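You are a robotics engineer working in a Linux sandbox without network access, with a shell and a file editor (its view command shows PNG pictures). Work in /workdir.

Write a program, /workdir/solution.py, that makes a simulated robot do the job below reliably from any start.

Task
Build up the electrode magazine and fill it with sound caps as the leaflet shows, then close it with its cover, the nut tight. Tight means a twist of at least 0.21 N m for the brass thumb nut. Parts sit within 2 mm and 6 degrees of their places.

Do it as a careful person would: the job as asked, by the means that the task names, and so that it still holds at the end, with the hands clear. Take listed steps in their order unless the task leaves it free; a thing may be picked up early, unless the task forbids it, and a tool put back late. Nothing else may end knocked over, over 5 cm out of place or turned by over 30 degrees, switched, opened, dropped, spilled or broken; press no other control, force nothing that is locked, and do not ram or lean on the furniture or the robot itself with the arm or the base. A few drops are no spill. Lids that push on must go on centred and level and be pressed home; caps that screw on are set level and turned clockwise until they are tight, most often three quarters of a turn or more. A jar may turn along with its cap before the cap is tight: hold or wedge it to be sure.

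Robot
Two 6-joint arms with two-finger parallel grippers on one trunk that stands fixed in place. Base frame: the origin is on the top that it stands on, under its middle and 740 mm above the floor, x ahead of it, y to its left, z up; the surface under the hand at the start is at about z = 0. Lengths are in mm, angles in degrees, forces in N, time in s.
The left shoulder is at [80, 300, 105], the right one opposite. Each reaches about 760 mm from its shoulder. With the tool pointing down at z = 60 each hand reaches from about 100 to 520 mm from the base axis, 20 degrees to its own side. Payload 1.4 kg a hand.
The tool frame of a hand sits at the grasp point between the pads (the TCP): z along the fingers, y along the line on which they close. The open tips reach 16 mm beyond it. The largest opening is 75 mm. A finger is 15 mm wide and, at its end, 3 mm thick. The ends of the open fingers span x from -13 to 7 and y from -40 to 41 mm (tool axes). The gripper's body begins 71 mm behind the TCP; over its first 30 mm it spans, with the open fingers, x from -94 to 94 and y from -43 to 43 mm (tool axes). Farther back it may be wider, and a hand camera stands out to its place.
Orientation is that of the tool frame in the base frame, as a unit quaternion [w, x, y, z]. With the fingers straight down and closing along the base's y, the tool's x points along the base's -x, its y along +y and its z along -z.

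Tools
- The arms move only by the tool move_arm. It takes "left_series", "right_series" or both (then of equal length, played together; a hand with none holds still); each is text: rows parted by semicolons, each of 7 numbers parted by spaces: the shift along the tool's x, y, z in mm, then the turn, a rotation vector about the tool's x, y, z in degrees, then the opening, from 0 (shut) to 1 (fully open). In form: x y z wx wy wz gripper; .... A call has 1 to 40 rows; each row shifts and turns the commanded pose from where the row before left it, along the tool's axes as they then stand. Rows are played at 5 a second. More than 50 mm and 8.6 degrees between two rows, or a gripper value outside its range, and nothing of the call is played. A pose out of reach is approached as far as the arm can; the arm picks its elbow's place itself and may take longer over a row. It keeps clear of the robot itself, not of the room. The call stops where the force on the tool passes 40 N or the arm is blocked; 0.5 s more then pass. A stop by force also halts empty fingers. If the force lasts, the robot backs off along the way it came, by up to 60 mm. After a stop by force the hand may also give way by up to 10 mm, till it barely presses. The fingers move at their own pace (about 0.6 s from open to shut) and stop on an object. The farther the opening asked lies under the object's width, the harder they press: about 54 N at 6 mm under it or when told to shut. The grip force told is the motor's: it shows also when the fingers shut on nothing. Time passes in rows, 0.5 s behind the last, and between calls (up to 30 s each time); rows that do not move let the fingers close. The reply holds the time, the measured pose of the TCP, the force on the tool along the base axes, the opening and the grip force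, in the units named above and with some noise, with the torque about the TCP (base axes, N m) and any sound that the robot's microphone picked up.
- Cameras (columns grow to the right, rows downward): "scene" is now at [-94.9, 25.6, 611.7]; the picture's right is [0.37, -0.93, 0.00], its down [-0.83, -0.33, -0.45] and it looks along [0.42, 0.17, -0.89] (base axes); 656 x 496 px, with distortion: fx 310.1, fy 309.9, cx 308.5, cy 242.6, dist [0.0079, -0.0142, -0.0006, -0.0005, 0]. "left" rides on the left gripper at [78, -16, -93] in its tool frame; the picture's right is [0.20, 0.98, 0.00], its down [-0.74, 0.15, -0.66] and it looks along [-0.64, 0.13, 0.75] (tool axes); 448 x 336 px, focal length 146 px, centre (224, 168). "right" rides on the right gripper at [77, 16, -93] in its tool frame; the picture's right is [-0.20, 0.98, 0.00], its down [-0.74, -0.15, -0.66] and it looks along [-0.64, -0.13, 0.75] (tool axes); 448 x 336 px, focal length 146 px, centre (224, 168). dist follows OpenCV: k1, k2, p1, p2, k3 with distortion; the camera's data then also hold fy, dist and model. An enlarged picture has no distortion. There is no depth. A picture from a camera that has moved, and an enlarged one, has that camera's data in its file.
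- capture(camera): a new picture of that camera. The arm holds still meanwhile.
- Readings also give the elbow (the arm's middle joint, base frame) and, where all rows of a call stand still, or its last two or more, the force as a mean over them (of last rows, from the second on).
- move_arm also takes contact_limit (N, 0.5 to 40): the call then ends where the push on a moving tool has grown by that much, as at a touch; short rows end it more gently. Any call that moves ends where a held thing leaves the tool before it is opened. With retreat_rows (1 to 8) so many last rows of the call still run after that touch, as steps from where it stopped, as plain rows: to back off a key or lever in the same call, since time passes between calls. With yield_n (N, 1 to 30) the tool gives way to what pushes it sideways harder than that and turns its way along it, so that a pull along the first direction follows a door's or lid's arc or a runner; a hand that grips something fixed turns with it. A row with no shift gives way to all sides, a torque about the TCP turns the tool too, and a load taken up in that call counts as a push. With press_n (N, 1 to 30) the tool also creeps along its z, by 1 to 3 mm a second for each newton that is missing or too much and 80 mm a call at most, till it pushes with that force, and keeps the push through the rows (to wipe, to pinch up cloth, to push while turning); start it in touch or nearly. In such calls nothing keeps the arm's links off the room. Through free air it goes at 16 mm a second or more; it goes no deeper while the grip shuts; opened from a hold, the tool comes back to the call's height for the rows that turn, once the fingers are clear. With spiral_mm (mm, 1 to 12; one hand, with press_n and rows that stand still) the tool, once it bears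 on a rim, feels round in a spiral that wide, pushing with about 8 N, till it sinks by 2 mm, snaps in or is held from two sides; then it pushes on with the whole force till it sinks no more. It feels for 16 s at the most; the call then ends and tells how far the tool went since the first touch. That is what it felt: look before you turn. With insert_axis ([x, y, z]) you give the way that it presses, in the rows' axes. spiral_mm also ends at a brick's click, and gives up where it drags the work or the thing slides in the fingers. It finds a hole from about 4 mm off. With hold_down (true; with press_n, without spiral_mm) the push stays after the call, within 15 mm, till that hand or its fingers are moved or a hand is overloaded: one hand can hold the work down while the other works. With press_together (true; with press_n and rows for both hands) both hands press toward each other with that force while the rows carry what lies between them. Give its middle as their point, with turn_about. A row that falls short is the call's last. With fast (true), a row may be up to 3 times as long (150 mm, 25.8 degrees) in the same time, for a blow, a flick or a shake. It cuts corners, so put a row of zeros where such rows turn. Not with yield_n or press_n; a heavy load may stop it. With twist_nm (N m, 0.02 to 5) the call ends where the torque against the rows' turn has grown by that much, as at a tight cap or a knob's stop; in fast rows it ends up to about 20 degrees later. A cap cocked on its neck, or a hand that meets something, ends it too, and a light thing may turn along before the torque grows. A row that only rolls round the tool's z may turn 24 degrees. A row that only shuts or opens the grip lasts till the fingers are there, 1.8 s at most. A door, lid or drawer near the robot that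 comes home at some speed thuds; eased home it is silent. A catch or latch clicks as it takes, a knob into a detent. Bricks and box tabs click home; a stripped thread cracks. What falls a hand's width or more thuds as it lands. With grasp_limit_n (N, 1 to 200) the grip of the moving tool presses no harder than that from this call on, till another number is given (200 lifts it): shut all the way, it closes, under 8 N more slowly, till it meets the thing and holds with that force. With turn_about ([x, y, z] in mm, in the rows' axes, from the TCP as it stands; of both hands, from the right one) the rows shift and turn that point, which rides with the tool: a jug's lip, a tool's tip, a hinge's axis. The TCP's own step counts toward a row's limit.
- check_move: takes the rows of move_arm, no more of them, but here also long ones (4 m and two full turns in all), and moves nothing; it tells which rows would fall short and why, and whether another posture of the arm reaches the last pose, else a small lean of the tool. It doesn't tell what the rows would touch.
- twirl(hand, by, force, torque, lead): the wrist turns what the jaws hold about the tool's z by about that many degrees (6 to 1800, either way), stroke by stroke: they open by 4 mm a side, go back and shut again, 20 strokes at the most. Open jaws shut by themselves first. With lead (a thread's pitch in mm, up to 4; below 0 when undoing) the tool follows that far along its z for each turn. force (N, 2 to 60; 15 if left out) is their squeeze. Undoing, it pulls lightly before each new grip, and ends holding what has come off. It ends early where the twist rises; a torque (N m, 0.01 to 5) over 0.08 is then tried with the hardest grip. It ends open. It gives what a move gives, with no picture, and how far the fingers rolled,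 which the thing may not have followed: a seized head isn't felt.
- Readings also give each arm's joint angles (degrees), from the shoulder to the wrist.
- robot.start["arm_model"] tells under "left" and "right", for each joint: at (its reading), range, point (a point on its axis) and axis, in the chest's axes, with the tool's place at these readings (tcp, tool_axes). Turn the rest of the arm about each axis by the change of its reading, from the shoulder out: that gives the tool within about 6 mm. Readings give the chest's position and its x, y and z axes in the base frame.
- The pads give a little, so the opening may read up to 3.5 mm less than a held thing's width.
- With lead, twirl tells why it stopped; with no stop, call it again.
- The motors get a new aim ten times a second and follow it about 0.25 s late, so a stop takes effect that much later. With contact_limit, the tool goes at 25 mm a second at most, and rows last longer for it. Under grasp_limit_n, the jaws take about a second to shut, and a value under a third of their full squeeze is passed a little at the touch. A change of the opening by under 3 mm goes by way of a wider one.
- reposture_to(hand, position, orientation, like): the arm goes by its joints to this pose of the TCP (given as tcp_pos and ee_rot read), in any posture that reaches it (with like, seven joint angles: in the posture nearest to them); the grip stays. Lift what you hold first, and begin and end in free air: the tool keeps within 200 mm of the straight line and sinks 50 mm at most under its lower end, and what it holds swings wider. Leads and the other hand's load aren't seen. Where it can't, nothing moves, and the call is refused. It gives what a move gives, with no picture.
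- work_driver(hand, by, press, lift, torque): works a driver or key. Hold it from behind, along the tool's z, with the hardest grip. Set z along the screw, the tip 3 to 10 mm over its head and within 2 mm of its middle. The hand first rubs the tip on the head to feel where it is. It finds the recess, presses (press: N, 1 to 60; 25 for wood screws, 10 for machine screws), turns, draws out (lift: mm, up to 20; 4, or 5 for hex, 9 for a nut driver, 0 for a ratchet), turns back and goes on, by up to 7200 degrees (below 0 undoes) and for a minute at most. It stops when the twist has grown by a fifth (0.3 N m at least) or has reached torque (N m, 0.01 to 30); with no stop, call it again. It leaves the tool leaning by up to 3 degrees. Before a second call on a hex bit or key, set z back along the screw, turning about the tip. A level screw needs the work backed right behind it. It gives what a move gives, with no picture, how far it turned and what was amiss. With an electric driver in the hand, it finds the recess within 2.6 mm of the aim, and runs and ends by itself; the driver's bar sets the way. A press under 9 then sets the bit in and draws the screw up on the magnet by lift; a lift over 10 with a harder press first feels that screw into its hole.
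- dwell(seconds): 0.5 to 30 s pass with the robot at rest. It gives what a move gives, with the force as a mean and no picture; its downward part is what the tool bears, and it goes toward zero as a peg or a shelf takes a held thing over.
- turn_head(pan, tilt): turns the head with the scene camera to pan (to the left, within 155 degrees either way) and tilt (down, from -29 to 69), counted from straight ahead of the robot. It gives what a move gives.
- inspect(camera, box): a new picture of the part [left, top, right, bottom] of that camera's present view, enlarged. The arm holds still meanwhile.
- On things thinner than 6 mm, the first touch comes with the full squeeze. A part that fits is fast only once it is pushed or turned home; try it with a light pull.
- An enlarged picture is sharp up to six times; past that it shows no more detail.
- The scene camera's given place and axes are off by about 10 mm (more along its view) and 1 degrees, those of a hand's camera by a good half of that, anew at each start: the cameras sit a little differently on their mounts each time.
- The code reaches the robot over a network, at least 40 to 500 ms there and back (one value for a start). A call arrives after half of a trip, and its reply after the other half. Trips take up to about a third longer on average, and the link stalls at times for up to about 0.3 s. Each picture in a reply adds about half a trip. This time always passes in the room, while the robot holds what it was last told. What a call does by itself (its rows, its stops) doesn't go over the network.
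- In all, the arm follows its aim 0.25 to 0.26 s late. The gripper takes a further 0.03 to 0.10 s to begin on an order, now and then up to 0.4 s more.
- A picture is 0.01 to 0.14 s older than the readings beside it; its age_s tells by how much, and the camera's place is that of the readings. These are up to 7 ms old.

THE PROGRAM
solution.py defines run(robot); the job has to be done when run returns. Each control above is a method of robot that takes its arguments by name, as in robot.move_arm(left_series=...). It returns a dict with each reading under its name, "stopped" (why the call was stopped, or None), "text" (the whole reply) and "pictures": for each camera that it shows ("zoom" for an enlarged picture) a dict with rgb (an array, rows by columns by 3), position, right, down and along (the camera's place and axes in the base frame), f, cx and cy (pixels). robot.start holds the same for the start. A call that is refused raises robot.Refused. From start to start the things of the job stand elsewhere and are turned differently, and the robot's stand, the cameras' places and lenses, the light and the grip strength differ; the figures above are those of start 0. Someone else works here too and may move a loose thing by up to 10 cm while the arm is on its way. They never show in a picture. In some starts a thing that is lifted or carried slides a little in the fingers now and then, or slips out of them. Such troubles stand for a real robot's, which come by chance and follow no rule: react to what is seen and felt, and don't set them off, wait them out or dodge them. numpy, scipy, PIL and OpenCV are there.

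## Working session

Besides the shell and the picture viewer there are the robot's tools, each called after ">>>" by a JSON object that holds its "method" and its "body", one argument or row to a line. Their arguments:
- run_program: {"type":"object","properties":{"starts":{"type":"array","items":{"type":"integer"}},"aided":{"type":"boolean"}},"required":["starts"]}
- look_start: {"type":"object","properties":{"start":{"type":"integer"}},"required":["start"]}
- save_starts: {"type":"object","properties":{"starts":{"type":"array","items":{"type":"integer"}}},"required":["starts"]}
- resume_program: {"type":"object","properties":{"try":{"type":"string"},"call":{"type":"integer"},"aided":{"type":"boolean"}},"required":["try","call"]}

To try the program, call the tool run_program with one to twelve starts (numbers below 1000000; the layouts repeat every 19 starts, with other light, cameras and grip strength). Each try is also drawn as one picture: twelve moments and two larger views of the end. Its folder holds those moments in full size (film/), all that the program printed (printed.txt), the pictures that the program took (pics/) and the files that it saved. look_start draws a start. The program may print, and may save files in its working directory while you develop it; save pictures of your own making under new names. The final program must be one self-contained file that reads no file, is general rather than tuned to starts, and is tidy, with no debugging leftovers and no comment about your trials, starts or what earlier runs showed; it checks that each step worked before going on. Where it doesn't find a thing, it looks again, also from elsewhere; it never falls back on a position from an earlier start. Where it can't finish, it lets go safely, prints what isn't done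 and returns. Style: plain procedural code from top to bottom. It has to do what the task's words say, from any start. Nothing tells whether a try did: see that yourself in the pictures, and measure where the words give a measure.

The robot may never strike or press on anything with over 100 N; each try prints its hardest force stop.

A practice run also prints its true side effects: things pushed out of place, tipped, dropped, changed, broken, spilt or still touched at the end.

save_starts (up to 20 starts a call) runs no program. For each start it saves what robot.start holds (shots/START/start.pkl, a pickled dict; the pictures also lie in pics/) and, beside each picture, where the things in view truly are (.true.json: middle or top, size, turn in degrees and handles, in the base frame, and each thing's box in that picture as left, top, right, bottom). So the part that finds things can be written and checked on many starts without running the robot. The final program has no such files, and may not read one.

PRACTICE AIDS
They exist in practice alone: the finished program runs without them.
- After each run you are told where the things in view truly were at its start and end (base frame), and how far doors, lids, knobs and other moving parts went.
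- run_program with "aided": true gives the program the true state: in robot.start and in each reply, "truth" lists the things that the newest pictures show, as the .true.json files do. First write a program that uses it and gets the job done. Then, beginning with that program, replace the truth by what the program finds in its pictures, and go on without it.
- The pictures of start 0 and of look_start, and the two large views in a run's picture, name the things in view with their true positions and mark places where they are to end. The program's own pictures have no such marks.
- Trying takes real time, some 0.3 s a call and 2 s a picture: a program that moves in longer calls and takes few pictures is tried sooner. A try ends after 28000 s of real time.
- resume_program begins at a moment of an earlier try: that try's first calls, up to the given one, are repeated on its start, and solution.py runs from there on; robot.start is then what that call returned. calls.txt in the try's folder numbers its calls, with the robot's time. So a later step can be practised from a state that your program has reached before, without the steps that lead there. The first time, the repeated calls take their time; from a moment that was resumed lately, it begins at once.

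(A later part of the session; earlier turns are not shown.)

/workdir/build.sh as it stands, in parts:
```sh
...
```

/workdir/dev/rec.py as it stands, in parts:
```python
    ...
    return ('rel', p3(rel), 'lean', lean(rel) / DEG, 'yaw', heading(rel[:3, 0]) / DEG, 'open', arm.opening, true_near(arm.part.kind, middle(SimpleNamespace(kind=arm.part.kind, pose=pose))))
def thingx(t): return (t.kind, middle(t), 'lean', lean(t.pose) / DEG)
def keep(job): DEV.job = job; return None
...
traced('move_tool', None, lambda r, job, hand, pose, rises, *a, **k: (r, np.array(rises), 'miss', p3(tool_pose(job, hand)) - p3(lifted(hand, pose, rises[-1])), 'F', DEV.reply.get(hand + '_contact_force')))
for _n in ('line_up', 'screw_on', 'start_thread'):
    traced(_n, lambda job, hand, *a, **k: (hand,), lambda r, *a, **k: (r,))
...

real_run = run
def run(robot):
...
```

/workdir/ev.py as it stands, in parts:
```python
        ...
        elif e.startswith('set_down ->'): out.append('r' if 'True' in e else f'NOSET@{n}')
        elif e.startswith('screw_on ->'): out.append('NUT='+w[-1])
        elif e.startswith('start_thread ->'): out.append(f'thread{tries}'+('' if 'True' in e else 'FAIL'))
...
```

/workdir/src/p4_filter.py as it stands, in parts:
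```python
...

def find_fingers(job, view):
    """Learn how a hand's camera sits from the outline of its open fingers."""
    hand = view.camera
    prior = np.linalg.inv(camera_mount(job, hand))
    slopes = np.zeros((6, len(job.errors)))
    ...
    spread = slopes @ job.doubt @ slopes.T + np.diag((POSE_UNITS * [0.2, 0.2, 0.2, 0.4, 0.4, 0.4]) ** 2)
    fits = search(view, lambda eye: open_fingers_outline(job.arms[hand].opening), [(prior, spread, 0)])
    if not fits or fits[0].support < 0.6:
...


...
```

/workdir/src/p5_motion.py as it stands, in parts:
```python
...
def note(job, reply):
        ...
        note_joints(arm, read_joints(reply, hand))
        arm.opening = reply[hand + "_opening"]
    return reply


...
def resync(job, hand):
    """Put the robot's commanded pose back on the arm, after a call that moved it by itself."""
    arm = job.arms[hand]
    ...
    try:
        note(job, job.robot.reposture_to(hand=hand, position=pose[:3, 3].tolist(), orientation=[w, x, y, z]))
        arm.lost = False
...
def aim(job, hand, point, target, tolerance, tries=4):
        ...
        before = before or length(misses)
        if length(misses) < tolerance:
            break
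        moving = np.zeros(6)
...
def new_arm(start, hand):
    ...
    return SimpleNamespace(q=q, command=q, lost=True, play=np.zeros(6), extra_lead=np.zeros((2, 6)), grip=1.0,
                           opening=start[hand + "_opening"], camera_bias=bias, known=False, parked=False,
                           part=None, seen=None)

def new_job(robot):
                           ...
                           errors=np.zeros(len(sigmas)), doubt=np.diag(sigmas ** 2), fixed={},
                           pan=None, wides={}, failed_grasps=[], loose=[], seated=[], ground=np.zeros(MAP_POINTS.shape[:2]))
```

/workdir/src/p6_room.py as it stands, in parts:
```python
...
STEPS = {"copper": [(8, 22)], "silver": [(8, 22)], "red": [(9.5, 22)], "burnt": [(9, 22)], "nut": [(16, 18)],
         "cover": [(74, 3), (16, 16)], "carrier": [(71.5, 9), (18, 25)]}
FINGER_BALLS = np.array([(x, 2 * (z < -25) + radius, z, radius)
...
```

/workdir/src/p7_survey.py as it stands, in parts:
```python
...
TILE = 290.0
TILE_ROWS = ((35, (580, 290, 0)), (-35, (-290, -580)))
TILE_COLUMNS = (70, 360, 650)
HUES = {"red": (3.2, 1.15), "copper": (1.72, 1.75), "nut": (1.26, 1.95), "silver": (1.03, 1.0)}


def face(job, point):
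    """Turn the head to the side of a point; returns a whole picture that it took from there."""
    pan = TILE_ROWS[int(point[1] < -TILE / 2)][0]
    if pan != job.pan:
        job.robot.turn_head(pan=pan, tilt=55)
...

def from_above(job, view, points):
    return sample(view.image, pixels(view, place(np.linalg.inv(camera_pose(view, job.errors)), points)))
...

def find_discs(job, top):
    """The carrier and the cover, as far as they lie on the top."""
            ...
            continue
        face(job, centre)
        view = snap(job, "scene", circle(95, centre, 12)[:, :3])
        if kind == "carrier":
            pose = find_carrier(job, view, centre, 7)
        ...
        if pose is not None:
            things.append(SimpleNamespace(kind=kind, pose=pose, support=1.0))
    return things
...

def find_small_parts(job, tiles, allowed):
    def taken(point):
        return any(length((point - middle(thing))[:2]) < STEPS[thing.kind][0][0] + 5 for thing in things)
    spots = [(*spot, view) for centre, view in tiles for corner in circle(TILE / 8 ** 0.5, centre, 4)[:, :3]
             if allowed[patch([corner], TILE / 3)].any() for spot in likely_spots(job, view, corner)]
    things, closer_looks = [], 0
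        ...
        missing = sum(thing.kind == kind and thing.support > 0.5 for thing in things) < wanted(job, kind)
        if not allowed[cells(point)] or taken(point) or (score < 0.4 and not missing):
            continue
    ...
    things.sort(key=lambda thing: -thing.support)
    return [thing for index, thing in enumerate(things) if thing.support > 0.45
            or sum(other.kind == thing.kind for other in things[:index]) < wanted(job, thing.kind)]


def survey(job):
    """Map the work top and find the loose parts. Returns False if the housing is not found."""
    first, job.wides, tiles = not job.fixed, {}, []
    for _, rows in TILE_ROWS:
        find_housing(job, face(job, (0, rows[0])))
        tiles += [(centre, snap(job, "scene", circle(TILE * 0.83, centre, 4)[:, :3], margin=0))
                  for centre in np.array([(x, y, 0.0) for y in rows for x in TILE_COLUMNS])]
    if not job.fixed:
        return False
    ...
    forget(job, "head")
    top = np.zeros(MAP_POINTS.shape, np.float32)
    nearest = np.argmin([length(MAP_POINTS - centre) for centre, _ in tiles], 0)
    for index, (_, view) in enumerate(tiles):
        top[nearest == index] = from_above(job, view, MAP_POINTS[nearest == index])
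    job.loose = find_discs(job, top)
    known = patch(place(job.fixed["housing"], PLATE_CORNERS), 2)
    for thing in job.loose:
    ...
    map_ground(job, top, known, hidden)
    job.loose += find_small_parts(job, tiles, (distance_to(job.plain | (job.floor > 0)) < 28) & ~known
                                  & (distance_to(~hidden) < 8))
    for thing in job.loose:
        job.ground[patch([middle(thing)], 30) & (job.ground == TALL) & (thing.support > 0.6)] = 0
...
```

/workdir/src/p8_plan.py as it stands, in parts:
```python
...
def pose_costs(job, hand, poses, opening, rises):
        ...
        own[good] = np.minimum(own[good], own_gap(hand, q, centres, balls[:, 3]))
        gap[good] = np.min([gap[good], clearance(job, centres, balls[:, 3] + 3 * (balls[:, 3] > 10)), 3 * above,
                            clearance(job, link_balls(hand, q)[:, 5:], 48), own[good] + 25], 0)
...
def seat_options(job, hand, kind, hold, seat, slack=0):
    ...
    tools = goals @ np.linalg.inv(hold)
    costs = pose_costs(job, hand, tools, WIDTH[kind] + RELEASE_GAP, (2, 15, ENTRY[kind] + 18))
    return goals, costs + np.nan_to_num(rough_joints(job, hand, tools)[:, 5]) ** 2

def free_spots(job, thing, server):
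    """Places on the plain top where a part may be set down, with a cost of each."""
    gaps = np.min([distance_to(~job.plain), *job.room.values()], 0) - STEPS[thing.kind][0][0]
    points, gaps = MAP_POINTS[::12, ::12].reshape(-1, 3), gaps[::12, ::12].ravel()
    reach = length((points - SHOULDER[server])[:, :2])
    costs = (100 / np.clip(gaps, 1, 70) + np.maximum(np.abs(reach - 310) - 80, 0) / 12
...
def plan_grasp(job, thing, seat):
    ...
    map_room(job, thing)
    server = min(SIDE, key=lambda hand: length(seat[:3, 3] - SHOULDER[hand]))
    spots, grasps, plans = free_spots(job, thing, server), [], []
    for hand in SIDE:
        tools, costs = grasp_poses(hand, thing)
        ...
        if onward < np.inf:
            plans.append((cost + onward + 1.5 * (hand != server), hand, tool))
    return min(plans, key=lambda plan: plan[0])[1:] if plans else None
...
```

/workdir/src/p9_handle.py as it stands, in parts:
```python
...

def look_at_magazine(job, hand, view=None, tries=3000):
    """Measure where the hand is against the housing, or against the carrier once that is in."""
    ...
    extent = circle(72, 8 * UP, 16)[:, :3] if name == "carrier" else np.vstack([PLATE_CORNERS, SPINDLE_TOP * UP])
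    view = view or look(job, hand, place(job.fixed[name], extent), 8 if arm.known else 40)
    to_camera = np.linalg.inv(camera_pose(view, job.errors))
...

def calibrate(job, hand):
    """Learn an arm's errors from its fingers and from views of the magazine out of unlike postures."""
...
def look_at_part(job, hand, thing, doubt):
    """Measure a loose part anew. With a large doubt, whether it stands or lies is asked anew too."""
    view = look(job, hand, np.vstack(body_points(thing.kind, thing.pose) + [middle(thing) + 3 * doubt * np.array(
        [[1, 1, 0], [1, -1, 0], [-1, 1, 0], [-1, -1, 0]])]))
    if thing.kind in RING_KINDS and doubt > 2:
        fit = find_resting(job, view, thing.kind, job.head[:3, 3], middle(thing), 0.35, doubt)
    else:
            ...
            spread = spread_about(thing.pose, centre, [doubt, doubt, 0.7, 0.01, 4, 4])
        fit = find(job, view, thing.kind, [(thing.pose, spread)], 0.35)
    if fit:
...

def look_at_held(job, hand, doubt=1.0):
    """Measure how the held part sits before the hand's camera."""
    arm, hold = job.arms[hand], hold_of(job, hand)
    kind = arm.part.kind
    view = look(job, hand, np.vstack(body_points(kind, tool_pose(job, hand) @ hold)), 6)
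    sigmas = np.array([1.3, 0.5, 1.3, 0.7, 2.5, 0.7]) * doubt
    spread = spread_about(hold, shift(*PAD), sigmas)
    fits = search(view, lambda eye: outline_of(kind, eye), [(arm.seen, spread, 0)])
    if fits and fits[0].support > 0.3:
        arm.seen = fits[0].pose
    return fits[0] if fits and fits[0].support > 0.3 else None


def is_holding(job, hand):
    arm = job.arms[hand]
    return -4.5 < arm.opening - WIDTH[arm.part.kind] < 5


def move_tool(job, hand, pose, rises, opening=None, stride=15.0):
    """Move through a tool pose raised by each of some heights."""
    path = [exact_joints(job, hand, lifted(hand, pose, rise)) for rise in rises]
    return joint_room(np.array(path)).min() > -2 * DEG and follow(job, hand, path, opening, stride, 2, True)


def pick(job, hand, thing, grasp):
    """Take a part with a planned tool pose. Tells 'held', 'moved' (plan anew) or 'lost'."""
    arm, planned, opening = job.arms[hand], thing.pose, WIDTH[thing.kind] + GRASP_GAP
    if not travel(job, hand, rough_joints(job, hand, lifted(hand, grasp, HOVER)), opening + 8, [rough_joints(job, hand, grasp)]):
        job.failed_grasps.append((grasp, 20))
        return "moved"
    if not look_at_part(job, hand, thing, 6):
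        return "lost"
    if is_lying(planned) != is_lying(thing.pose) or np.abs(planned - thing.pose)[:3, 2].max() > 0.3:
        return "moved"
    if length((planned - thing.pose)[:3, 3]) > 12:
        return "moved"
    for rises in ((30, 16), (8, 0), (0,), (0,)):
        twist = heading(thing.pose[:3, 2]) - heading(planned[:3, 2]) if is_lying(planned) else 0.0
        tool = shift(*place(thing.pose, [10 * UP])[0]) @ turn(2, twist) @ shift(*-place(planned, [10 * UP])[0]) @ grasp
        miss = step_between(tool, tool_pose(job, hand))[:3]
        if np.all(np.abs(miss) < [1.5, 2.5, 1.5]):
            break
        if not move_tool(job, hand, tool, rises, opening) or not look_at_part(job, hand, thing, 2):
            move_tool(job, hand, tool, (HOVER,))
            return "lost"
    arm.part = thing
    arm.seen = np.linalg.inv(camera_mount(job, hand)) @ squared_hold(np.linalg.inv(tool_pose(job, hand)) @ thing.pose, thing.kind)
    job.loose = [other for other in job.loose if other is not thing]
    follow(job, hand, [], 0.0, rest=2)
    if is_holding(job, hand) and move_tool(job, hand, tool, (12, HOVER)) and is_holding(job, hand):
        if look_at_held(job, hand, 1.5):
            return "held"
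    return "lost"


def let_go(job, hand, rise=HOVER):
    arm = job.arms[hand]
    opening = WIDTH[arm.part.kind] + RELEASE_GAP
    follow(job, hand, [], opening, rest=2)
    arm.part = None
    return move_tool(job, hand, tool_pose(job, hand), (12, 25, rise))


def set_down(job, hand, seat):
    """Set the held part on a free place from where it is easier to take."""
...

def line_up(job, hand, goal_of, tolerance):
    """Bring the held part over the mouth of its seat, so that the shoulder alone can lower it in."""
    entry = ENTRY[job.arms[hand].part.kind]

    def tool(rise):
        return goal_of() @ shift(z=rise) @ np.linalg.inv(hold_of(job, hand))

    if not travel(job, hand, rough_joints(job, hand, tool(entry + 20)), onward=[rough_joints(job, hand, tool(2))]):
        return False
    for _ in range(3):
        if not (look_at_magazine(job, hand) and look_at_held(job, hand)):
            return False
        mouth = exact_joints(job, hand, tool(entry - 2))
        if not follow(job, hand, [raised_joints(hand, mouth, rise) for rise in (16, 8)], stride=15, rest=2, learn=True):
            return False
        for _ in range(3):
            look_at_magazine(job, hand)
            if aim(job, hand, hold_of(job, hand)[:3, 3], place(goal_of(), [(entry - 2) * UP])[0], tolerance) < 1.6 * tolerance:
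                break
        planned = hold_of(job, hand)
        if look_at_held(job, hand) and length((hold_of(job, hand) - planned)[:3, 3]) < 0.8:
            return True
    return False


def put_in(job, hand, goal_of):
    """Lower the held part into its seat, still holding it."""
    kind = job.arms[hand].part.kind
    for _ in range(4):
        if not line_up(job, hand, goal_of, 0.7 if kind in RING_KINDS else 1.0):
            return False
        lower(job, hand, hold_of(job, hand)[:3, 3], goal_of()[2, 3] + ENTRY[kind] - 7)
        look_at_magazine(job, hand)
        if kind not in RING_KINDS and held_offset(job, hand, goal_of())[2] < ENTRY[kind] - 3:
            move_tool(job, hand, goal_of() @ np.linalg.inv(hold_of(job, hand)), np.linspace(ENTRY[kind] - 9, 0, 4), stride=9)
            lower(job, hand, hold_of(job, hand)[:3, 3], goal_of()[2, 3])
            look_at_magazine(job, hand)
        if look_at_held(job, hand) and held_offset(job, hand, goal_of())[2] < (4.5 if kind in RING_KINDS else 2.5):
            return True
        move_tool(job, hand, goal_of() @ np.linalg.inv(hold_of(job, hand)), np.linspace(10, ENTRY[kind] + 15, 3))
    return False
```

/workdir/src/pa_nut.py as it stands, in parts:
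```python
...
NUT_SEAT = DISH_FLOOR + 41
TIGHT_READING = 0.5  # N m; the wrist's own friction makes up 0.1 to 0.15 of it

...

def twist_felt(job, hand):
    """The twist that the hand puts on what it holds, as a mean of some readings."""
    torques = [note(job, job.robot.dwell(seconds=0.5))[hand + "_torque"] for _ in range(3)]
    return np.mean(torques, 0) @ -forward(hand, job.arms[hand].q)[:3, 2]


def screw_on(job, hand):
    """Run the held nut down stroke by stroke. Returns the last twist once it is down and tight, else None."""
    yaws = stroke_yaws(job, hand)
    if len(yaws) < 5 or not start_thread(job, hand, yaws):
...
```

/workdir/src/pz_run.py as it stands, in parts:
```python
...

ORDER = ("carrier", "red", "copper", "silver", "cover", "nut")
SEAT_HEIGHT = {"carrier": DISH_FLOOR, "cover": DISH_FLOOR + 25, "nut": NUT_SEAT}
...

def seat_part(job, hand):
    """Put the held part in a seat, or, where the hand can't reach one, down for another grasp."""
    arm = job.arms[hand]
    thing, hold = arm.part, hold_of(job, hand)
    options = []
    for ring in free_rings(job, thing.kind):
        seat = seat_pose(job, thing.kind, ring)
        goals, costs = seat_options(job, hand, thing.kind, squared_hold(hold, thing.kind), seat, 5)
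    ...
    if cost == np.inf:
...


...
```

```bash
cd /workdir; cat ed.py; cat tab.py | head -40; python tab.py 2>/dev/null | cut -c1-420 | head -22; ls -la dumps; cat d2.log d18.log
```

```text
def sub(p,a,b):
    s=open(p).read();assert s.count(a)==1,(p,a,s.count(a));open(p,'w').write(s.replace(a,b))
def fn(p,name,text):
    """replace the whole top-level function"""
    import re
    s=open(p).read();a=s.index('def '+name+'(');m=re.search(r'\n\n\n(?=\S)',s[a:]);b=a+m.start()+1 if m else len(s)
    open(p,'w').write(s[:a]+text.strip('\n')+'\n'+s[b:] if text else s[:a]+s[b+2:])
import json,pickle,numpy as np
short={'black cap carrier':'CAR','red end stop':'RED','domed copper cap':'cu','pointed silver cap':'ag','clear magazine cover':'COV','brass thumb nut':'NUT','burnt welding cap':'burnt','blue cap tray':'TRAY','leaflet':'LEAF'}
def things(i):
    T={}
    for c in ('scene','left','right'):
        for t in json.load(open(f'/workdir/shots/{i}/pics/000_{c}.true.json'))['things']:
            T[(t['name'],tuple(t['centre']))]=t
    return list(T.values())
if __name__=='__main__':
  for i in range(19):
    s=pickle.load(open(f'/workdir/shots/{i}/start.pkl','rb'))
    print('==',i,'L',s['left_tcp_pos'],'R',s['right_tcp_pos'],s['head pan, tilt'],s['pictures']['scene']['position'],s['pictures']['scene']['f'],s['pictures']['left']['f'])
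    print('  '+'; '.join(f"{short.get(t['name'],t['name'])} {int(t['centre'][0])},{int(t['centre'][1])},{int(t['centre'][2])}"+(f" y{int(t['yaw'])}" if t['name'] in('black cap carrier','leaflet','blue cap tray') or t['tilt'] else '')+(f" TILT{t['tilt']}" if t['tilt'] else '') for t in sorted(things(i),key=lambda t:t['name'])))
== 0 L [396.2, 291.8, 116.6] R [390.3, -219.1, 122.8] [21.5, 63.0] [-94.9  25.6 611.7] 310.1 146.3
  CAR 268,371,13 y29; NUT 579,62,9; burnt 245,-37,14; COV 456,516,8; cu 287,-188,11; cu 107,170,11; cu 408,-144,11; cu 429,-94,11; cu 173,-89,15; cu 166,108,11; LEAF 601,-249,133 y-149; ag 177,-177,16; ag 417,-4,12; ag 363,258,12; ag 494,117,12; RED 271,10,11
== 1 L [400.0, 291.9, 112.7] R [400.8, -292.5, 122.0] [-7.7, 54.8] [-79.8 -10.9 622.5] 288.4 146.3
  CAR 241,49,13 y-177; TRAY 275,-425,5 y-90; NUT 150,-258,9; burnt 299,-353,14; burnt 251,-449,14; COV 317,264,8; cu 117,-147,11; cu 474,-221,11; cu 344,-595,11; cu 436,-306,11; cu 425,-208,11; cu 413,-258,11; ag 207,-603,12; ag 299,-588,12; ag 184,-303,8 y-168 TILT90; RED 394,-143,11
== 2 L [399.3, 291.9, 115.7] R [187.7, -628.7, 116.1] [-16.9, 55.6] [-83.5 -23.2 621.4] 348.1 146.3
  CAR 179,-5,13 y3; TRAY 325,-475,5 y-90; NUT 393,-93,9; burnt 301,-499,14; COV 269,183,8; cu 470,-399,11; cu 472,-356,11; cu 391,-492,15; cu 510,-457,11; cu 281,-647,11; cu 334,-460,15; ag 198,-126,12; ag 385,-629,12; ag 460,-573,12; ag 449,-206,12; RED 161,-404,11
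== 3 L [398.5, 292.8, 114.7] R [187.5, -629.2, 116.0] [-11.0, 61.1] [-88.6 -13.9 614.1] 309.0 146.3
  CAR 228,52,13 y-48; TRAY 279,-441,5 y-89; NUT 474,-241,9; burnt 255,-465,14; COV 339,268,8; cu 64,-123,11; cu 412,-266,11; cu 211,-400,15; cu 426,-327,11; cu 223,-586,11; cu 165,-303,11; ag 305,-526,16; ag 191,-442,16; ag 418,-188,12; ag 463,-513,12; RED 118,-160,11
== 4 L [400.6, 292.3, 117.2] R [184.0, -525.3, 122.9] [-8.8, 58.8] [-85.1 -11.6 617. ] 356.2 146.3
  CAR 154,-177,13 y-53; NUT 547,-29,9; COV 271,182,8; cu 768,-151,11; cu 512,-109,11; cu 546,-301,15; cu 235,-273,11; cu 277,-210,11; cu 325,-322,11; LEAF 654,219,133 y-45; ag 652,-79,12; ag 680,-453,12; ag 527,-483,12; ag 280,-264,12; RED 543,-406,15; vacuum flask 375,530,127
== 5 L [399.4, 292.8, 114.7] R [187.2, -628.9, 116.5] [-15.4, 65.7] [-96.4 -17.5 608.5] 289.1 146.3
  CAR 168,-23,13 y-68; TRAY 305,-479,5 y-82; NUT 471,9,9; burnt 284,-507,14; burnt 319,-405,14; COV 292,218,8; cu 183,-209,11; cu 326,-550,15; cu 483,-376,11; cu 256,-470,15; cu 504,-133,11; ag 248,-398,16; ag 445,-434,12; ag 184,-658,12; ag 429,-319,12; RED 488,-274,11
== 6 L [400.2, 292.2, 114.7] R [400.3, -292.0, 122.4] [0.4, 60.3] [-8.410e+01  5.000e-01  6.113e+02] 344.5 146.3
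  CAR 154,-169,13 y-7; TRAY 566,-318,5 y-45; NUT 564,-66,9; burnt 532,-250,14; COV 142,145,8; cu 614,-107,11; cu 315,-336,11; cu 425,-421,11; cu 650,-161,11; cu 511,-383,15; cu 473,-40,11; ag 484,-88,12; ag 384,-304,12; ag 538,-323,16; ag 668,-346,16; RED 684,-238,11
== 7 L [399.9, 292.9, 114.9] R [398.5, -292.8, 122.5] [2.7, 56.9] [-81.8   3.7 619.6] 329.0 146.3
  CAR 113,148,13 y-132; TRAY 566,-318,5 y-45; NUT 520,-5,9; burnt 532,-250,14; COV 360,109,8; cu 266,-342,11; cu 498,-92,11; cu 707,-422,11; cu 231,-148,11; cu 536,-382,15; cu 363,-300,11; ag 646,-167,12; ag 457,-266,12 y30 TILT66; ag 287,-65,12; ag 623,-349,16; RED 555,-108,11
== 8 L [400.2, 292.2, 106.4] R [400.6, -293.1, 122.7] [-20.7, 61.8] [-92.8 -25.4 613.3] 338.5 146.3
  CAR 195,8,13 y4; TRAY 337,-489,5 y-86; NUT 507,-107,9; burnt 356,-416,14; burnt 314,-515,14; COV 452,173,8; cu 474,-193,11; cu 499,-248,11; cu 155,-453,11; cu 210,-277,11; cu 363,-556,15; ag 396,-452,16; ag 159,-558,12; ag 314,-117,12; ag 458,-362,8 y-54 TILT90; RED 439,-196,11
== 9 L [399.4, 292.4, 117.3] R [308.4, -293.0, 124.7] [10.5, 54.9] [-80.5  14.7 622.4] 315.4 146.3
  CAR 536,278,13 y-123; TRAY 212,-35,5 y-135; NUT 418,21,9; COV 754,378,8; cu 183,195,11; cu 544,113,11; cu 464,-43,11; cu 392,-63,11; cu 219,237,11; cu 260,91,8 y-32 TILT90; hand brush 297,-524,39; ag 167,-98,16; ag 123,-141,12; ag 99,131,12; ag 339,-126,12; RED 136,178,11
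== 10 L [398.4, 292.8, 114.7] R [400.9, -292.0, 122.4] [10.7, 55.0] [-80.6  15.1 622.3] 364.7 146.3
  CAR 357,370,13 y37; NUT 495,234,9; burnt 280,-2,14; COV 745,452,8; cu 72,-151,11; cu 438,43,11; cu 204,-129,15; cu 554,99,11; cu 401,-120,11; cu 484,71,11; hand brush 297,-524,39; ag 232,259,12; ag 296,277,12; ag 332,27,12; ag 192,42,16; RED 378,5,11
ls: cannot access 'dumps': No such file or directory
```

```bash
cd /workdir; rm -rf src_bak_s6; cp -r src src_bak_s6; python - <<'E'
from ed import *
P5='src/p5_motion.py';P6='src/p6_room.py';P7='src/p7_survey.py';P8='src/p8_plan.py';P9='src/p9_handle.py';PA='src/pa_nut.py';PZ='src/pz_run.py'
# motion
sub(P5,"""        arm.opening = reply[hand + "_opening"]
""","""        arm.opening, arm.posture = reply[hand + "_opening"], reply[hand + "_joint angles"]
        arm.twist = -forward(hand, arm.q)[:3, 2] @ reply[hand + "_torque"]
""")
sub(P5,'''    """Put the robot's commanded pose back on the arm, after a call that moved it by itself."""''','''    """Put the robot's commanded pose back on the arm: stops move it, and it drifts over many rows."""''')
sub(P5,"orientation=[w, x, y, z]))","orientation=[w, x, y, z],\n                                         like=list(arm.posture)))")
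sub(P5,"        if length(misses) < tolerance:\n","        if not tolerance < length(misses) < 7:\n")
sub(P5,"""opening=start[hand + "_opening"], camera_bias=bias, known=False, parked=False,
                           part=None, seen=None)""","""opening=start[hand + "_opening"], posture=start[hand + "_joint angles"], twist=0.0,
                           camera_bias=bias, known=False, parked=False, part=None, seen=None, looks=0, taken_at=None)""")
sub(P5,"""pan=None, wides={}, failed_grasps=[], loose=[], seated=[], ground=np.zeros(MAP_POINTS.shape[:2]))""","""pan=None, wides={}, ground=np.zeros(MAP_POINTS.shape[:2]), loose=[], seated=[],
                           failed_grasps=[], empty_spots=[], tight=False)""")
# room
sub(P6,'"carrier": [(71.5, 9), (18, 25)]','"carrier": [(71.5, 8), (18, 25)]')
fn(P6,'clearance','''
def clearance(job, centres, radii, steep=0.0):
    """The least gap between each set of balls and the things in the room. Gaps above them count 1 + steep times."""
    where, gaps = cells(centres), []
    for level, distances in job.room.items():
        above = np.maximum(centres[..., 2] - level, 0)
        gaps.append(np.hypot(distances[where], above + steep * np.maximum(above - radii, 0)))
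    return (np.min(gaps, 0) - radii).min(-1)
''')
sub(P8,"clearance(job, centres, balls[:, 3] + 3 * (balls[:, 3] > 10)), 3 * above,","clearance(job, centres, balls[:, 3] + 3 * (balls[:, 3] > 10), 1.5), 3 * above,")
sub(P8,"(2, 15, ENTRY[kind] + 18)","(4, 15, ENTRY[kind] + 18)")
# survey
sub(P7,'''def from_above(''','''def close_up(job, camera, points):
    if camera != "scene":
        return look(job, camera, points)
    face(job, np.mean(points, 0))
    return snap(job, camera, points)


def from_above(''')
sub(P7,"def find_discs(job, top):","def find_discs(job, top, camera):")
sub(P7,"""        face(job, centre)
        view = snap(job, "scene", circle(95, centre, 12)[:, :3])
""","""        view = close_up(job, camera, circle(95, centre, 12)[:, :3])
""")
sub(P7,"""            things.append(SimpleNamespace(kind=kind, pose=pose, support=1.0))""","""            things.append(new_thing(job, view, kind, pose, 1.0))""")
sub(P7,'''def find_discs(''','''def new_thing(job, view, kind, pose, support):
    """A loose part. It is less sure where a hand has already looked for it in vain."""
    misses = sum(length((spot - pose[:3, 3])[:2]) < 25 for spot, missed in job.empty_spots if missed == kind)
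    return SimpleNamespace(kind=kind, pose=pose, support=support - 0.15 * misses, misses=misses, ring=None, relays=0,
                           eye=camera_pose(view, job.errors)[:3, 3])


def find_discs(''')
sub(P7,"""            face(job, point)
            fit = find_resting(job, snap(job, "scene", [point]), kind, camera[:3, 3], point, 0.2)
        thing = fit and SimpleNamespace(kind=kind, pose=fit.found, support=fit.support)
""","""            fit = find_resting(job, close_up(job, view.camera, [point]), kind, camera[:3, 3], point, 0.2)
        thing = fit and new_thing(job, view, kind, fit.found, fit.support)
""")
sub(P7,"""    return [thing for index, thing in enumerate(things) if thing.support > 0.45
""","""    return [thing for index, thing in enumerate(things) if thing.support + 0.15 * thing.misses > 0.45
""")
sub(P7,"def find_small_parts(job, tiles, allowed):\n","def find_small_parts(job, tiles):\n")
s=open(P7).read().replace("if allowed[patch","if job.searchable[patch").replace("not allowed[cells","not job.searchable[cells");open(P7,'w').write(s)
sub(P7,'''def survey(job):''','''def top_picture(job, tiles):
    """The work top as if seen from straight above, pieced together from views of its tiles."""
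    top = np.zeros(MAP_POINTS.shape, np.float32)
    nearest = np.argmin([length(MAP_POINTS - centre) for centre, _ in tiles], 0)
    for index, (_, view) in enumerate(tiles):
        top[nearest == index] = from_above(job, view, MAP_POINTS[nearest == index])
    return top


def survey(job):''')
sub(P7,"""    top = np.zeros(MAP_POINTS.shape, np.float32)
    nearest = np.argmin([length(MAP_POINTS - centre) for centre, _ in tiles], 0)
    for index, (_, view) in enumerate(tiles):
        top[nearest == index] = from_above(job, view, MAP_POINTS[nearest == index])
    job.loose = find_discs(job, top)
""","""    top = top_picture(job, tiles)
    job.loose = find_discs(job, top, "scene")
""")
sub(P7,"""    job.loose += find_small_parts(job, tiles, (distance_to(job.plain | (job.floor > 0)) < 28) & ~known
                                  & (distance_to(~hidden) < 8))
""","""    reachable = (distance_to(job.plain | (job.floor > 0)) < 28) & ~known
    job.searchable = reachable & (distance_to(~hidden) < 8)
    job.loose += find_small_parts(job, tiles)
    job.searchable = reachable | hidden
""")
E
ls -la dumps; cat d2.log d18.log; cat t22.py; cat t26.py
```

```text
exec(open('/workdir/lib.py').read());exec(open('replay.py').read())
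from scipy.optimize import linear_sum_assignment
D={}
for s in map(int,sys.argv[1:]):
    L=pickle.load(open(f'runs/014_start{s}/log.pkl','rb'));R=Replay(L);job=new_job(R)
    for h in SIDE: job.arms[h].q=DEG*np.array([135*SIDE[h],18,72,78,0,0])
    t0=time.time();survey(job);T=[t for t in truths(L['truth']) if t['centre'][1]<650]
    X=np.array([t['centre'][:2] for t in T],float);P=np.array([middle(t)[:2] for t in job.loose]);Y=X
    for it in range(3):
        d=length(Y[:,None]-P)+100*np.array([[t['kind']!=u.kind for u in job.loose] for t in T]);i,j=linear_sum_assignment(np.minimum(d,60));m=d[i,j]<35;i,j=i[m],j[m]
        a,b=X[i].mean(0),P[j].mean(0);w=np.angle(((P[j]-b)@[1,1j]*np.conj((X[i]-a)@[1,1j])).sum());Y=(X-a)@turn(2,w)[:2,:2].T+b
    print(s,f'{time.time()-t0:.0f}s maxerr',length(Y[i]-P[j]).max().round(1),'minsup',np.sort([job.loose[k].support for k in j])[:3],'missed',[(t['kind'],t['centre']) for k,t in enumerate(T) if k not in i],
      'extra',[(u.kind,P[k].round().tolist(),round(float(u.support),2)) for k,u in enumerate(job.loose) if k not in j and u.kind!="burnt"],sum(u.kind=="burnt" for u in job.loose),
      'lying',[(T[a]['kind'],T[a]['tilt'],round(lean(job.loose[b].pose)/DEG)) for a,b in zip(i,j) if T[a]['tilt'] or is_lying(job.loose[b].pose)])
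    job.robot=job.wides=None;pickle.dump(job,open(f'/tmp/job{s}.pkl','wb'))
exec(open('/workdir/lib.py').read())
import warnings;warnings.simplefilter('error')
for s in map(int,sys.argv[1:]):
    job=pickle.load(open(f'/tmp/job{s}.pkl','rb'));job.failed_grasps=[];H=job.fixed['housing'];out=[];t0=time.time()
    for t in job.loose:
        if t.kind=='burnt': continue
        seat=H@shift(z={'cover':49,'nut':76}.get(t.kind,24))
        if t.kind in RING_KINDS: seat=seat@shift(58,0,0)
        p=plan_grasp(job,t,seat)
        if p is None: out.append(f'{t.kind[:3]} NONE {t.pose[:2,3]}');continue
        h,T=p;hold=squared_hold(np.linalg.inv(T)@t.pose,t.kind);d=np.isfinite(seat_options(job,h,t.kind,hold,seat)[1].min())
        out.append(f"{t.kind[:3]}:{h[0]}{180-lean(T)/DEG:.0f}/{np.arcsin(T[2,1])/DEG:.0f}{'' if d else 'R'}")
    print(s,' '.join(out).replace('/0','').replace('/-0',''),f'{time.time()-t0:.0f}s')ls: cannot access 'dumps': No such file or directory
```

```bash
cd /workdir; python - <<'E'
from ed import *
P5='src/p5_motion.py';P6='src/p6_room.py';P7='src/p7_survey.py';P8='src/p8_plan.py';P9='src/p9_handle.py';PA='src/pa_nut.py';PZ='src/pz_run.py'
fn(P9,'calibrate','''
def viewpoints(job, hand, centre, distances):
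    """Joint readings from which a hand's camera sees a point past the fingers, with a cost of each."""
    yaw, tilt, roll, distance = (grid.ravel() for grid in np.meshgrid(
        heading(centre - SHOULDER[hand]) + DEG * np.arange(-60, 61, 20), DEG * np.arange(-10, 46, 11),
        DEG * np.array([-50, 0, 50]), distances))
    tools = tool_turn(yaw, tilt, roll)
    sight = tools[:, :3, :3] @ [-0.24, 0, 0.97]
    tools[:, :3, 3] = centre - tools[:, :3, :3] @ MOUNT[hand][:3, 3] - distance[:, None] * sight
    map_room(job)
    balls, q = hand_balls(hand, FULL_OPENING), rough_joints(job, hand, tools)
    centres = place(tools, balls[:, :3])
    usable = ((joint_room(q) > 6 * DEG) & (clearance(job, centres, balls[:, 3]) > 45)
              & (own_gap(hand, q, centres, balls[:, 3]) > 30))
    return q[usable], (np.abs(q[:, 4:]).sum(1) + np.abs(distance - distances[1]) / 100)[usable]


def calibrate(job, hand):
    """Learn an arm's errors from its fingers and from views of the magazine out of unlike postures."""
    arm = job.arms[hand]
    q, costs = viewpoints(job, hand, job.fixed["housing"][:3, 3] + 25 * UP, (210, 260, 330))
    unlike, found, fingers = np.full(len(q), 9.0), 0, False
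    for _ in range(min(12, len(q))):
        goal = q[np.argmax(unlike - 0.1 * costs)]
        unlike = np.minimum(unlike, length((q - goal) * [2, 2, 2, 1, 1, 0.6]))
        if travel(job, hand, goal, FULL_OPENING):
            fingers = fingers or find_fingers(job, hand)
            found += look_at_magazine(job, hand, 3000 if arm.known else 15000) is not None
            arm.known = found >= 2
        if found == 6:
            break
    return arm.known


def search_with_hands(job, kind):
    """Look over the work top with the hand cameras until a part of a kind turns up."""
    centres = [centre for _, row in TILE_ROWS for centre in row if job.searchable[patch([centre], TILE / 2)].sum() > 2500]
    for hand in sorted(SIDE, key=lambda hand: length(job.fixed["housing"][:3, 3] - SHOULDER[hand])):
        if not (park(job, OTHER[hand]) and (job.arms[hand].known or calibrate(job, hand))):
            continue
        for centre in [centre for centre in centres if SIDE[hand] * centre[1] >= 0]:
            q, costs = viewpoints(job, hand, centre, (300, 360, 430))
            if not any(travel(job, hand, goal, FULL_OPENING) for goal in q[np.argsort(costs)[:9:4]]):
                continue
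            tiles = [(centre, look(job, hand, circle(TILE * 0.83, centre, 4)[:, :3], 0))]
            things = find_small_parts(job, tiles) if kind in PROFILES else find_discs(job, top_picture(job, tiles), hand)
            for thing in things:
                if thing.kind == kind and thing.support > 0.35 and not thing.misses:
                    job.loose = [other for other in job.loose if length(middle(other) - middle(thing)) > 15] + [thing]
                    return
''')
sub(P9,'''def look_at_magazine(job, hand, view=None, tries=3000):''','''def look_at_magazine(job, hand, tries=3000):''')
sub(P9,"view = view or look(job,","view = look(job,")
sub('src/p4_filter.py','''def find_fingers(job, view):
    """Learn how a hand's camera sits from the outline of its open fingers."""
    hand = view.camera
''','''def find_fingers(job, hand):
    """Learn how a hand's camera sits from the outline of its open fingers."""
    outline = open_fingers_outline(job.arms[hand].opening)
    view = snap(job, hand, place(tool_pose(job, hand), outline[:, :3]), 10)
''')
sub('src/p4_filter.py',"lambda eye: open_fingers_outline(job.arms[hand].opening), [","lambda eye: outline, [")
sub(P7,'''TILE_ROWS = ((35, (580, 290, 0)), (-35, (-290, -580)))
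TILE_COLUMNS = (70, 360, 650)
''','''TILE_ROWS = [(pan, np.array([(x, y, 0.0) for y in rows for x in (70, 360, 650)]))
             for pan, rows in ((35, (580, 290, 0)), (-35, (-290, -580)))]
''')
sub(P7,'''    for _, rows in TILE_ROWS:
        find_housing(job, face(job, (0, rows[0])))
        tiles += [(centre, snap(job, "scene", circle(TILE * 0.83, centre, 4)[:, :3], margin=0))
                  for centre in np.array([(x, y, 0.0) for y in rows for x in TILE_COLUMNS])]
''','''    for _, row in TILE_ROWS:
        find_housing(job, face(job, row[0]))
        tiles += [(centre, snap(job, "scene", circle(TILE * 0.83, centre, 4)[:, :3], 0)) for centre in row]
''')
sub(P9,"job.head[:3, 3], middle(thing), 0.35, doubt)","thing.eye, middle(thing), least, doubt)")
sub(P9,"[(thing.pose, spread)], 0.35)","[(thing.pose, spread)], least)")
sub(P9,"""    if thing.kind in RING_KINDS and doubt > 2:""","""    least = 0.25 if thing.kind == "silver" else 0.35
    if thing.kind in RING_KINDS and doubt > 2:""")
fn(P9,'look_at_held','''
def look_at_held(job, hand, doubt=1.0):
    """Measure how the held part sits before the hand's camera. Its distance is a mean of all looks since it slid."""
    arm, hold = job.arms[hand], hold_of(job, hand)
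    kind = arm.part.kind
    view = look(job, hand, np.vstack(body_points(kind, tool_pose(job, hand) @ hold)), 6)
    spread = spread_about(hold, shift(*PAD), np.array([1.3, 0.5, 1.3, 0.7, 2.5, 0.7]) * doubt)
    fits = search(view, lambda eye: outline_of(kind, eye), [(arm.seen, spread, 0)])
    if not fits or fits[0].support < 0.3:
        return None
    before, arm.seen = arm.seen[:3, 3], fits[0].pose.copy()
    scale = length(before) / length(arm.seen[:3, 3])
    arm.looks = arm.looks + 1 if length(scale * arm.seen[:3, 3] - before) < 0.8 else 1
    arm.seen[:3, 3] *= scale + (1 - scale) / arm.looks
    return fits[0]


def learn_from_touch(job, hand, height):
    """Set the held part's distance from the camera right, knowing that its foot stands at a height."""
    arm = job.arms[hand]
    camera = tool_pose(job, hand) @ camera_mount(job, hand)
    scale = (height - camera[2, 3]) / ((camera @ arm.seen)[2, 3] - camera[2, 3])
    if abs(scale - 1) < 0.04:
        arm.seen[:3, 3] *= scale
        arm.looks = 12
''')
fn(P9,'pick','''
def pick(job, hand, thing, grasp):
    """Take a part with a planned tool pose. Tells 'held', 'moved' (plan anew) or 'lost'."""
    arm, planned, opening = job.arms[hand], thing.pose, WIDTH[thing.kind] + GRASP_GAP
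    resync(job, hand)
    if not travel(job, hand, rough_joints(job, hand, lifted(hand, grasp, HOVER)), opening + 8, [rough_joints(job, hand, grasp)]):
        job.failed_grasps.append((grasp, 20))
        return "moved"
    if not look_at_part(job, hand, thing, 6):
        job.failed_grasps.append((grasp, 25))
        job.empty_spots.append((planned[:3, 3], thing.kind))
        return "lost"
    if np.abs(planned - thing.pose)[:3, 2].max() > 0.3 or length((planned - thing.pose)[:3, 3]) > 12:
        return "moved"
    for rises in ((30, 16), (8, 0), (0,), (0,), None):
        twist = heading(thing.pose[:3, 2]) - heading(planned[:3, 2]) if is_lying(planned) else 0.0
        tool = shift(*place(thing.pose, [10 * UP])[0]) @ turn(2, twist) @ shift(*-place(planned, [10 * UP])[0]) @ grasp
        miss = np.abs(step_between(tool, tool_pose(job, hand))[:3])
        if rises is None or np.all(miss < [1.5, 2.5, 1.5]) or not move_tool(job, hand, tool, rises, opening):
            break
        look_at_part(job, hand, thing, 2)
    if np.all(miss < 5) and grip(job, hand, thing):
        return "held"
    job.failed_grasps.append((grasp, 15))
    if arm.part is None:
        follow(job, hand, [], opening, rest=2)
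        move_tool(job, hand, tool, (12, HOVER))
    return "lost"


def grip(job, hand, thing):
    """Shut the fingers on a part, lift it and see that it came along."""
    arm = job.arms[hand]
    arm.part, arm.taken_at, arm.looks = thing, tool_pose(job, hand), 1
    arm.seen = np.linalg.inv(camera_mount(job, hand)) @ squared_hold(np.linalg.inv(arm.taken_at) @ thing.pose, thing.kind)
    follow(job, hand, [], 0.0, rest=2)
    if not is_holding(job, hand):
        arm.part = None
        return False
    job.loose = [other for other in job.loose if other is not thing]
    return move_tool(job, hand, arm.taken_at, (12, HOVER)) and is_holding(job, hand) and look_at_held(job, hand, 1.5)
''')
fn(P9,'set_down','''
def set_down(job, hand):
    """Set the held part on a free place from where it is easier to take, or else back where it was."""
    arm = job.arms[hand]
    thing, hold = arm.part, hold_of(job, hand)
    goals, costs = relay_options(job, hand, thing, hold, free_spots(job, thing))
    for goal in [goals[index] for index in np.argsort(costs)[:12:3] if costs[index] < np.inf] + [None]:
        tool = arm.taken_at if goal is None else goal @ np.linalg.inv(hold)
        if not travel(job, hand, rough_joints(job, hand, lifted(hand, tool, HOVER)), onward=[rough_joints(job, hand, tool)]):
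            continue
        if goal is not None:
            look_at_held(job, hand)
            tool = shift(*(goal - tool @ hold_of(job, hand))[:3, 3]) @ tool
            thing.pose = shift(*goal[:2, 3]) @ turn(2, heading(goal[:3, 0]))
        if move_tool(job, hand, tool, (20, 8, -1.5)):
            thing.relays, thing.eye = thing.relays + 1, thing.pose[:3, 3] + 500 * UP
            job.loose.append(thing)
            return let_go(job, hand)
    return False
''')
sub(P8,'''def free_spots(job, thing, server):
''','''def nearer_hand(job):
    return min(SIDE, key=lambda hand: length(job.fixed["housing"][:3, 3] - SHOULDER[hand]))


def free_spots(job, thing):
''')
sub(P8,"reach = length((points - SHOULDER[server])[:, :2])","reach = length((points - SHOULDER[nearer_hand(job)])[:, :2])")
sub(P8,"""    server = min(SIDE, key=lambda hand: length(seat[:3, 3] - SHOULDER[hand]))
    spots, grasps, plans = free_spots(job, thing, server), [], []
""","""    spots, grasps, plans = free_spots(job, thing), [], []
""")
sub(P8,"(hand != server)","(hand != nearer_hand(job))")
sub(P9,"""    for hand in sorted(SIDE, key=lambda hand: length(job.fixed["housing"][:3, 3] - SHOULDER[hand])):""","""    for hand in (nearer_hand(job), OTHER[nearer_hand(job)]):""")
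fn(P9,'line_up','''
def line_up(job, hand, goal_of, tolerance):
    """Bring the held part over the mouth of its seat, so that the shoulder alone can lower it in."""
    arm = job.arms[hand]
    entry = ENTRY[arm.part.kind]

    def tool(rise):
        return goal_of() @ shift(z=rise) @ np.linalg.inv(hold_of(job, hand))

    for _ in range(4):
        if not travel(job, hand, rough_joints(job, hand, tool(entry + 20)), onward=[rough_joints(job, hand, tool(2))]):
            return False
        if not (look_at_magazine(job, hand) and (look_at_held(job, hand) or look_at_held(job, hand, 3))):
            forget(job, (hand, "wobble"))
            continue
        mouth = exact_joints(job, hand, tool(entry - 2))
        if joint_room(mouth) < -2 * DEG or not follow(job, hand, [raised_joints(hand, mouth, rise) for rise in (16, 8)],
                                                      stride=15, rest=2, learn=True):
            return False
        for _ in range(3):
            seen = look_at_magazine(job, hand)
            miss = aim(job, hand, hold_of(job, hand)[:3, 3], place(goal_of(), [(entry - 2) * UP])[0], tolerance)
            if miss < 1.6 * tolerance:
                break
        planned = hold_of(job, hand)
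        if seen and miss < 3 * tolerance and look_at_held(job, hand) and length((hold_of(job, hand) - planned)[:3, 3]) < 0.8:
            return True
    return False
''')
fn(P9,'put_in','''
def put_in(job, hand, goal_of):
    """Lower the held part into its seat, still holding it. It is in if it gets down far enough."""
    kind = job.arms[hand].part.kind
    small = kind in RING_KINDS
    for _ in range(5):
        if not line_up(job, hand, goal_of, 0.7 if small else 1.0):
            return False
        lower(job, hand, hold_of(job, hand)[:3, 3], goal_of()[2, 3] + ENTRY[kind] - 8)
        look_at_magazine(job, hand)
        if not small and held_offset(job, hand, goal_of())[2] < ENTRY[kind] - 4:
            move_tool(job, hand, goal_of() @ np.linalg.inv(hold_of(job, hand)), np.linspace(ENTRY[kind] - 10, 0, 4), stride=9)
            lower(job, hand, hold_of(job, hand)[:3, 3], goal_of()[2, 3])
            look_at_magazine(job, hand)
            look_at_held(job, hand)
        if not is_holding(job, hand):
            return False
        height = held_offset(job, hand, goal_of())[2]
        if height < (4.8 if small else 3.0):
            return True
        if small:
            learn_from_touch(job, hand, goal_of()[2, 3] + 7.8)
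        move_tool(job, hand, tool_pose(job, hand), np.linspace(5, ENTRY[kind] + 15 - height, 3))
    return False


def is_in_ring(job, hand, thing):
    """Whether a cap is seen standing in its ring."""
    def upper_outline(eye):
        rows = outline_of(thing.kind, eye)
        return rows[rows[:, 2] > 9]

    view = look(job, hand, np.vstack(body_points(thing.kind, thing.pose)), 10)
    spread = spread_about(thing.pose, thing.pose, [0.6, 0.6, 0.6, 1, 1, 0.01])
    return find(job, view, thing.kind, [(thing.pose, spread)], 0.3, outline=upper_outline, tries=500)
''')
fn(PA,'twist_felt','''
def twist_felt(job, hand):
    """The twist that the hand puts on what it holds, as a mean of some readings."""
    twists = []
    for _ in range(2):
        note(job, job.robot.dwell(seconds=0.5))
        twists.append(job.arms[hand].twist)
    return np.mean(twists)
''')
fn(PA,'screw_on','''
def tighten(job, hand, yaws, height, free):
    """Turn the nut on in small steps. Returns the most twist beyond that of the free nut."""
    most = 0.0
    for angle in np.arange(2, 25, 2):
        turn_hand(job, hand, [yaws[0] - angle * DEG], height - 1, hold_of(job, hand))
        most = max(most, twist_felt(job, hand) - free)
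        if most > 1.8 * TIGHT or (angle > 10 and most < 0.1):
            break
    return most


def run_down(job, hand, yaws):
    """Run the started nut down stroke by stroke. Returns whether it ends on the cover and tight."""
    height, free, rounds = nut_height(job, hand) or SPINDLE_TOP - 5, [0.12], 0
    for _ in range(400 // len(yaws)):
        if not regrip_nut(job, hand, yaws, height):
            continue
        if turn_hand(job, hand, yaws, height - 1, hold_of(job, hand), twist_nm=0.3):
            free.append(job.arms[hand].twist)
            height = nut_height(job, hand) or height
            if free[-1] < np.median(free[:-1]) + 0.2:
                continue
        if regrip_nut(job, hand, yaws, height):
            twist = tighten(job, hand, yaws, height, np.median(free))
            height = nut_height(job, hand) or height
            rounds += twist > 0.1
            if twist > 1.8 * TIGHT or rounds == 3:
                return twist > 1.2 * TIGHT and height < NUT_SEAT + 2
    return False
''')
sub(PA,"TIGHT_READING = 0.5  # N m; the wrist's own friction makes up 0.1 to 0.15 of it","TIGHT = 0.21  # N m")
s=open(PZ).read();s=s[:s.index('def seat_part')]+'''def seat_part(job, hand):
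    """Put the held part in a seat, or, where the hand can't reach one, down for another grasp."""
    arm = job.arms[hand]
    thing, hold = arm.part, squared_hold(hold_of(job, hand), arm.part.kind)
    options = []
    for ring in free_rings(job, thing.kind):
        seat = seat_pose(job, thing.kind, ring)
        goals, costs = seat_options(job, hand, thing.kind, hold, seat, 5)
        options.append((costs.min(), ring, np.linalg.inv(seat) @ goals[np.argmin(costs)]))
    cost, thing.ring, turned = min(options, key=lambda option: option[0])
    if cost == np.inf:
        return set_down(job, hand)
    if thing.kind == "nut":
        yaws = stroke_yaws(job, hand)
        if len(yaws) < 5 or not start_thread(job, hand, yaws):
            return False
        job.tight = run_down(job, hand, yaws)
    elif not put_in(job, hand, lambda: seat_pose(job, thing.kind, thing.ring) @ turned):
        return False
    thing.pose = seat_pose(job, thing.kind, thing.ring)
    if thing.kind == "carrier":
        job.fixed["carrier"] = thing.pose
        forget(job, "carrier", spread=np.diag((POSE_UNITS * [0.5, 0.5, 0.2, 0.1, 0.1, 0.8]) ** 2))
    job.seated.append(thing)
    let_go(job, hand)
    if thing.kind in RING_KINDS:
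        is_in_ring(job, hand, thing)
    return True


def fetch(job, kind):
    """Move one part of a kind a step on. Returns False where the work top has to be surveyed anew."""
    def candidates():
        return [thing for thing in job.loose if thing.kind == kind and thing.relays < 4]

    if all(thing.misses for thing in candidates()):
        search_with_hands(job, kind)
    seat = seat_pose(job, kind, free_rings(job, kind)[0])
    for thing in sorted(candidates(), key=lambda thing: length((thing.pose - seat)[:3, 3]) - 500 * min(thing.support, 0.6)
                        + 1000 * (thing.misses - (thing.relays > 0))):
        plan = plan_grasp(job, thing, seat)
        if plan:
            break
    else:
        return False
    hand, grasp = plan
    if not park(job, OTHER[hand]):
        return False
    if not job.arms[hand].known:
        return calibrate(job, hand)
    outcome = pick(job, hand, thing, grasp)
    return outcome == "moved" or (outcome == "held" and seat_part(job, hand))


def clear_hands(job):
    """Set down what a hand still holds, and take both arms out of the way."""
    for hand, arm in job.arms.items():
        if arm.part is not None and is_holding(job, hand):
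            set_down(job, hand)
        if arm.part is not None and not is_holding(job, hand):
            arm.part = None
        park(job, hand)


def run(robot):
    job, surveyed, setbacks = new_job(robot), False, 0
    for _ in range(MOST_STEPS):
        kind = next((kind for kind in ORDER if wanted(job, kind)), None)
        if kind is None or setbacks > MOST_SETBACKS:
            break
        if not surveyed:
            clear_hands(job)
        surveyed = (surveyed or survey(job)) and fetch(job, kind)
        setbacks += not surveyed
    clear_hands(job)
    for kind in ORDER:
        if wanted(job, kind):
            print(f"Not done: {wanted(job, kind)} x {ORDER[kind]} not in place.")
    if not job.tight:
        print("Not done: the nut is not tight.")
'''
s=s.replace('''ORDER = ("carrier", "red", "copper", "silver", "cover", "nut")''','''ORDER = {"carrier": "cap carrier", "red": "red end stop", "copper": "copper cap", "silver": "silver cap",
         "cover": "clear cover", "nut": "thumb nut"}
MOST_STEPS, MOST_SETBACKS = 70, 12''')
open(PZ,'w').write(s)
E
ls -la dumps; cat d2.log d18.log
```

```text
ls: cannot access 'dumps': No such file or directory
```

```bash
cd /workdir; python - <<'E'
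from ed import *
sub('src/p7_survey.py',"[:2]) < 25 for spot","[:2]) < 14 for spot")
R='dev/rec.py'
sub(R,"for _n in ('line_up', 'screw_on', 'start_thread'):","for _n in ('line_up', 'run_down', 'start_thread', 'tighten'):")
sub(R,"real_run = run","""traced('is_in_ring', None, lambda r, job, hand, thing: fitx(r) + ((step_between(r.prior, r.pose) / POSE_UNITS,) if r else ()) + (true_near(thing.kind, middle(thing)),))
traced('learn_from_touch', None, lambda r, job, hand, *a: heldx(job, hand))
traced('search_with_hands', lambda job, kind: (kind,), lambda r, job, kind: [thingx(t) + (round(t.support, 2),) for t in job.loose if t.kind == kind])
DEV.fails, DEV.skip = 0, set()
_fetch, _wanted = fetch, wanted
def wanted(job, kind): return 0 if kind in DEV.skip else _wanted(job, kind)
def fetch(job, kind):
    n = len(job.seated); r = _fetch(job, kind)
    DEV.fails = 0 if len(job.seated) > n else DEV.fails + (not r)
    if DEV.fails >= 4:
        log('NOTE skip', kind); DEV.skip.add(kind); DEV.fails = 0
        if kind in ('carrier', 'cover'): raise Capped()
    return r

real_run = run""")
sub(R,"def thingx(t): return (t.kind, middle(t), 'lean', lean(t.pose) / DEG)","def thingx(t): return (t.kind, middle(t), 'lean', round(float(lean(t.pose) / DEG), 1))")
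sub('ev.py',"elif e.startswith('screw_on ->'): out.append('NUT='+w[-1])","""elif e.startswith('run_down ->'): out.append('NUT='+w[-1])
        elif e.startswith('tighten ->'): out.append('tw'+w[-1])
        elif e.startswith('is_in_ring -> none'): out.append(f'NOTSEEN@{n}')
        elif e.startswith('search_with_hands') and '->' not in e: out.append(f'SWEEP-{w[-1][:3]}@{n}')
        elif e.startswith('REFUSED'): out.append(f'REFUSED@{n}')""")
E
./build.sh dev/rec.py; python -m pyflakes solution.py 2>&1 | head; python -c "import solution"; sleep 200; ls -la dumps; cat d2.log d18.log
```

```text
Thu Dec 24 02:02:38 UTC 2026
python3.13: No module named pyflakesls: cannot access 'dumps': No such file or directory
```

```bash
cd /workdir; cat > dev/silveronly.py <<'E'
ORDER = {"carrier": "c", "silver": "s"}
DEV.cap, DEV.wall = 450, 750
E
./build.sh dev/rec.py dev/silveronly.py; python -c "import solution"; ls -la dumps
```

```text
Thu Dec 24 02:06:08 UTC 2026ls: cannot access 'dumps': No such file or directory
```

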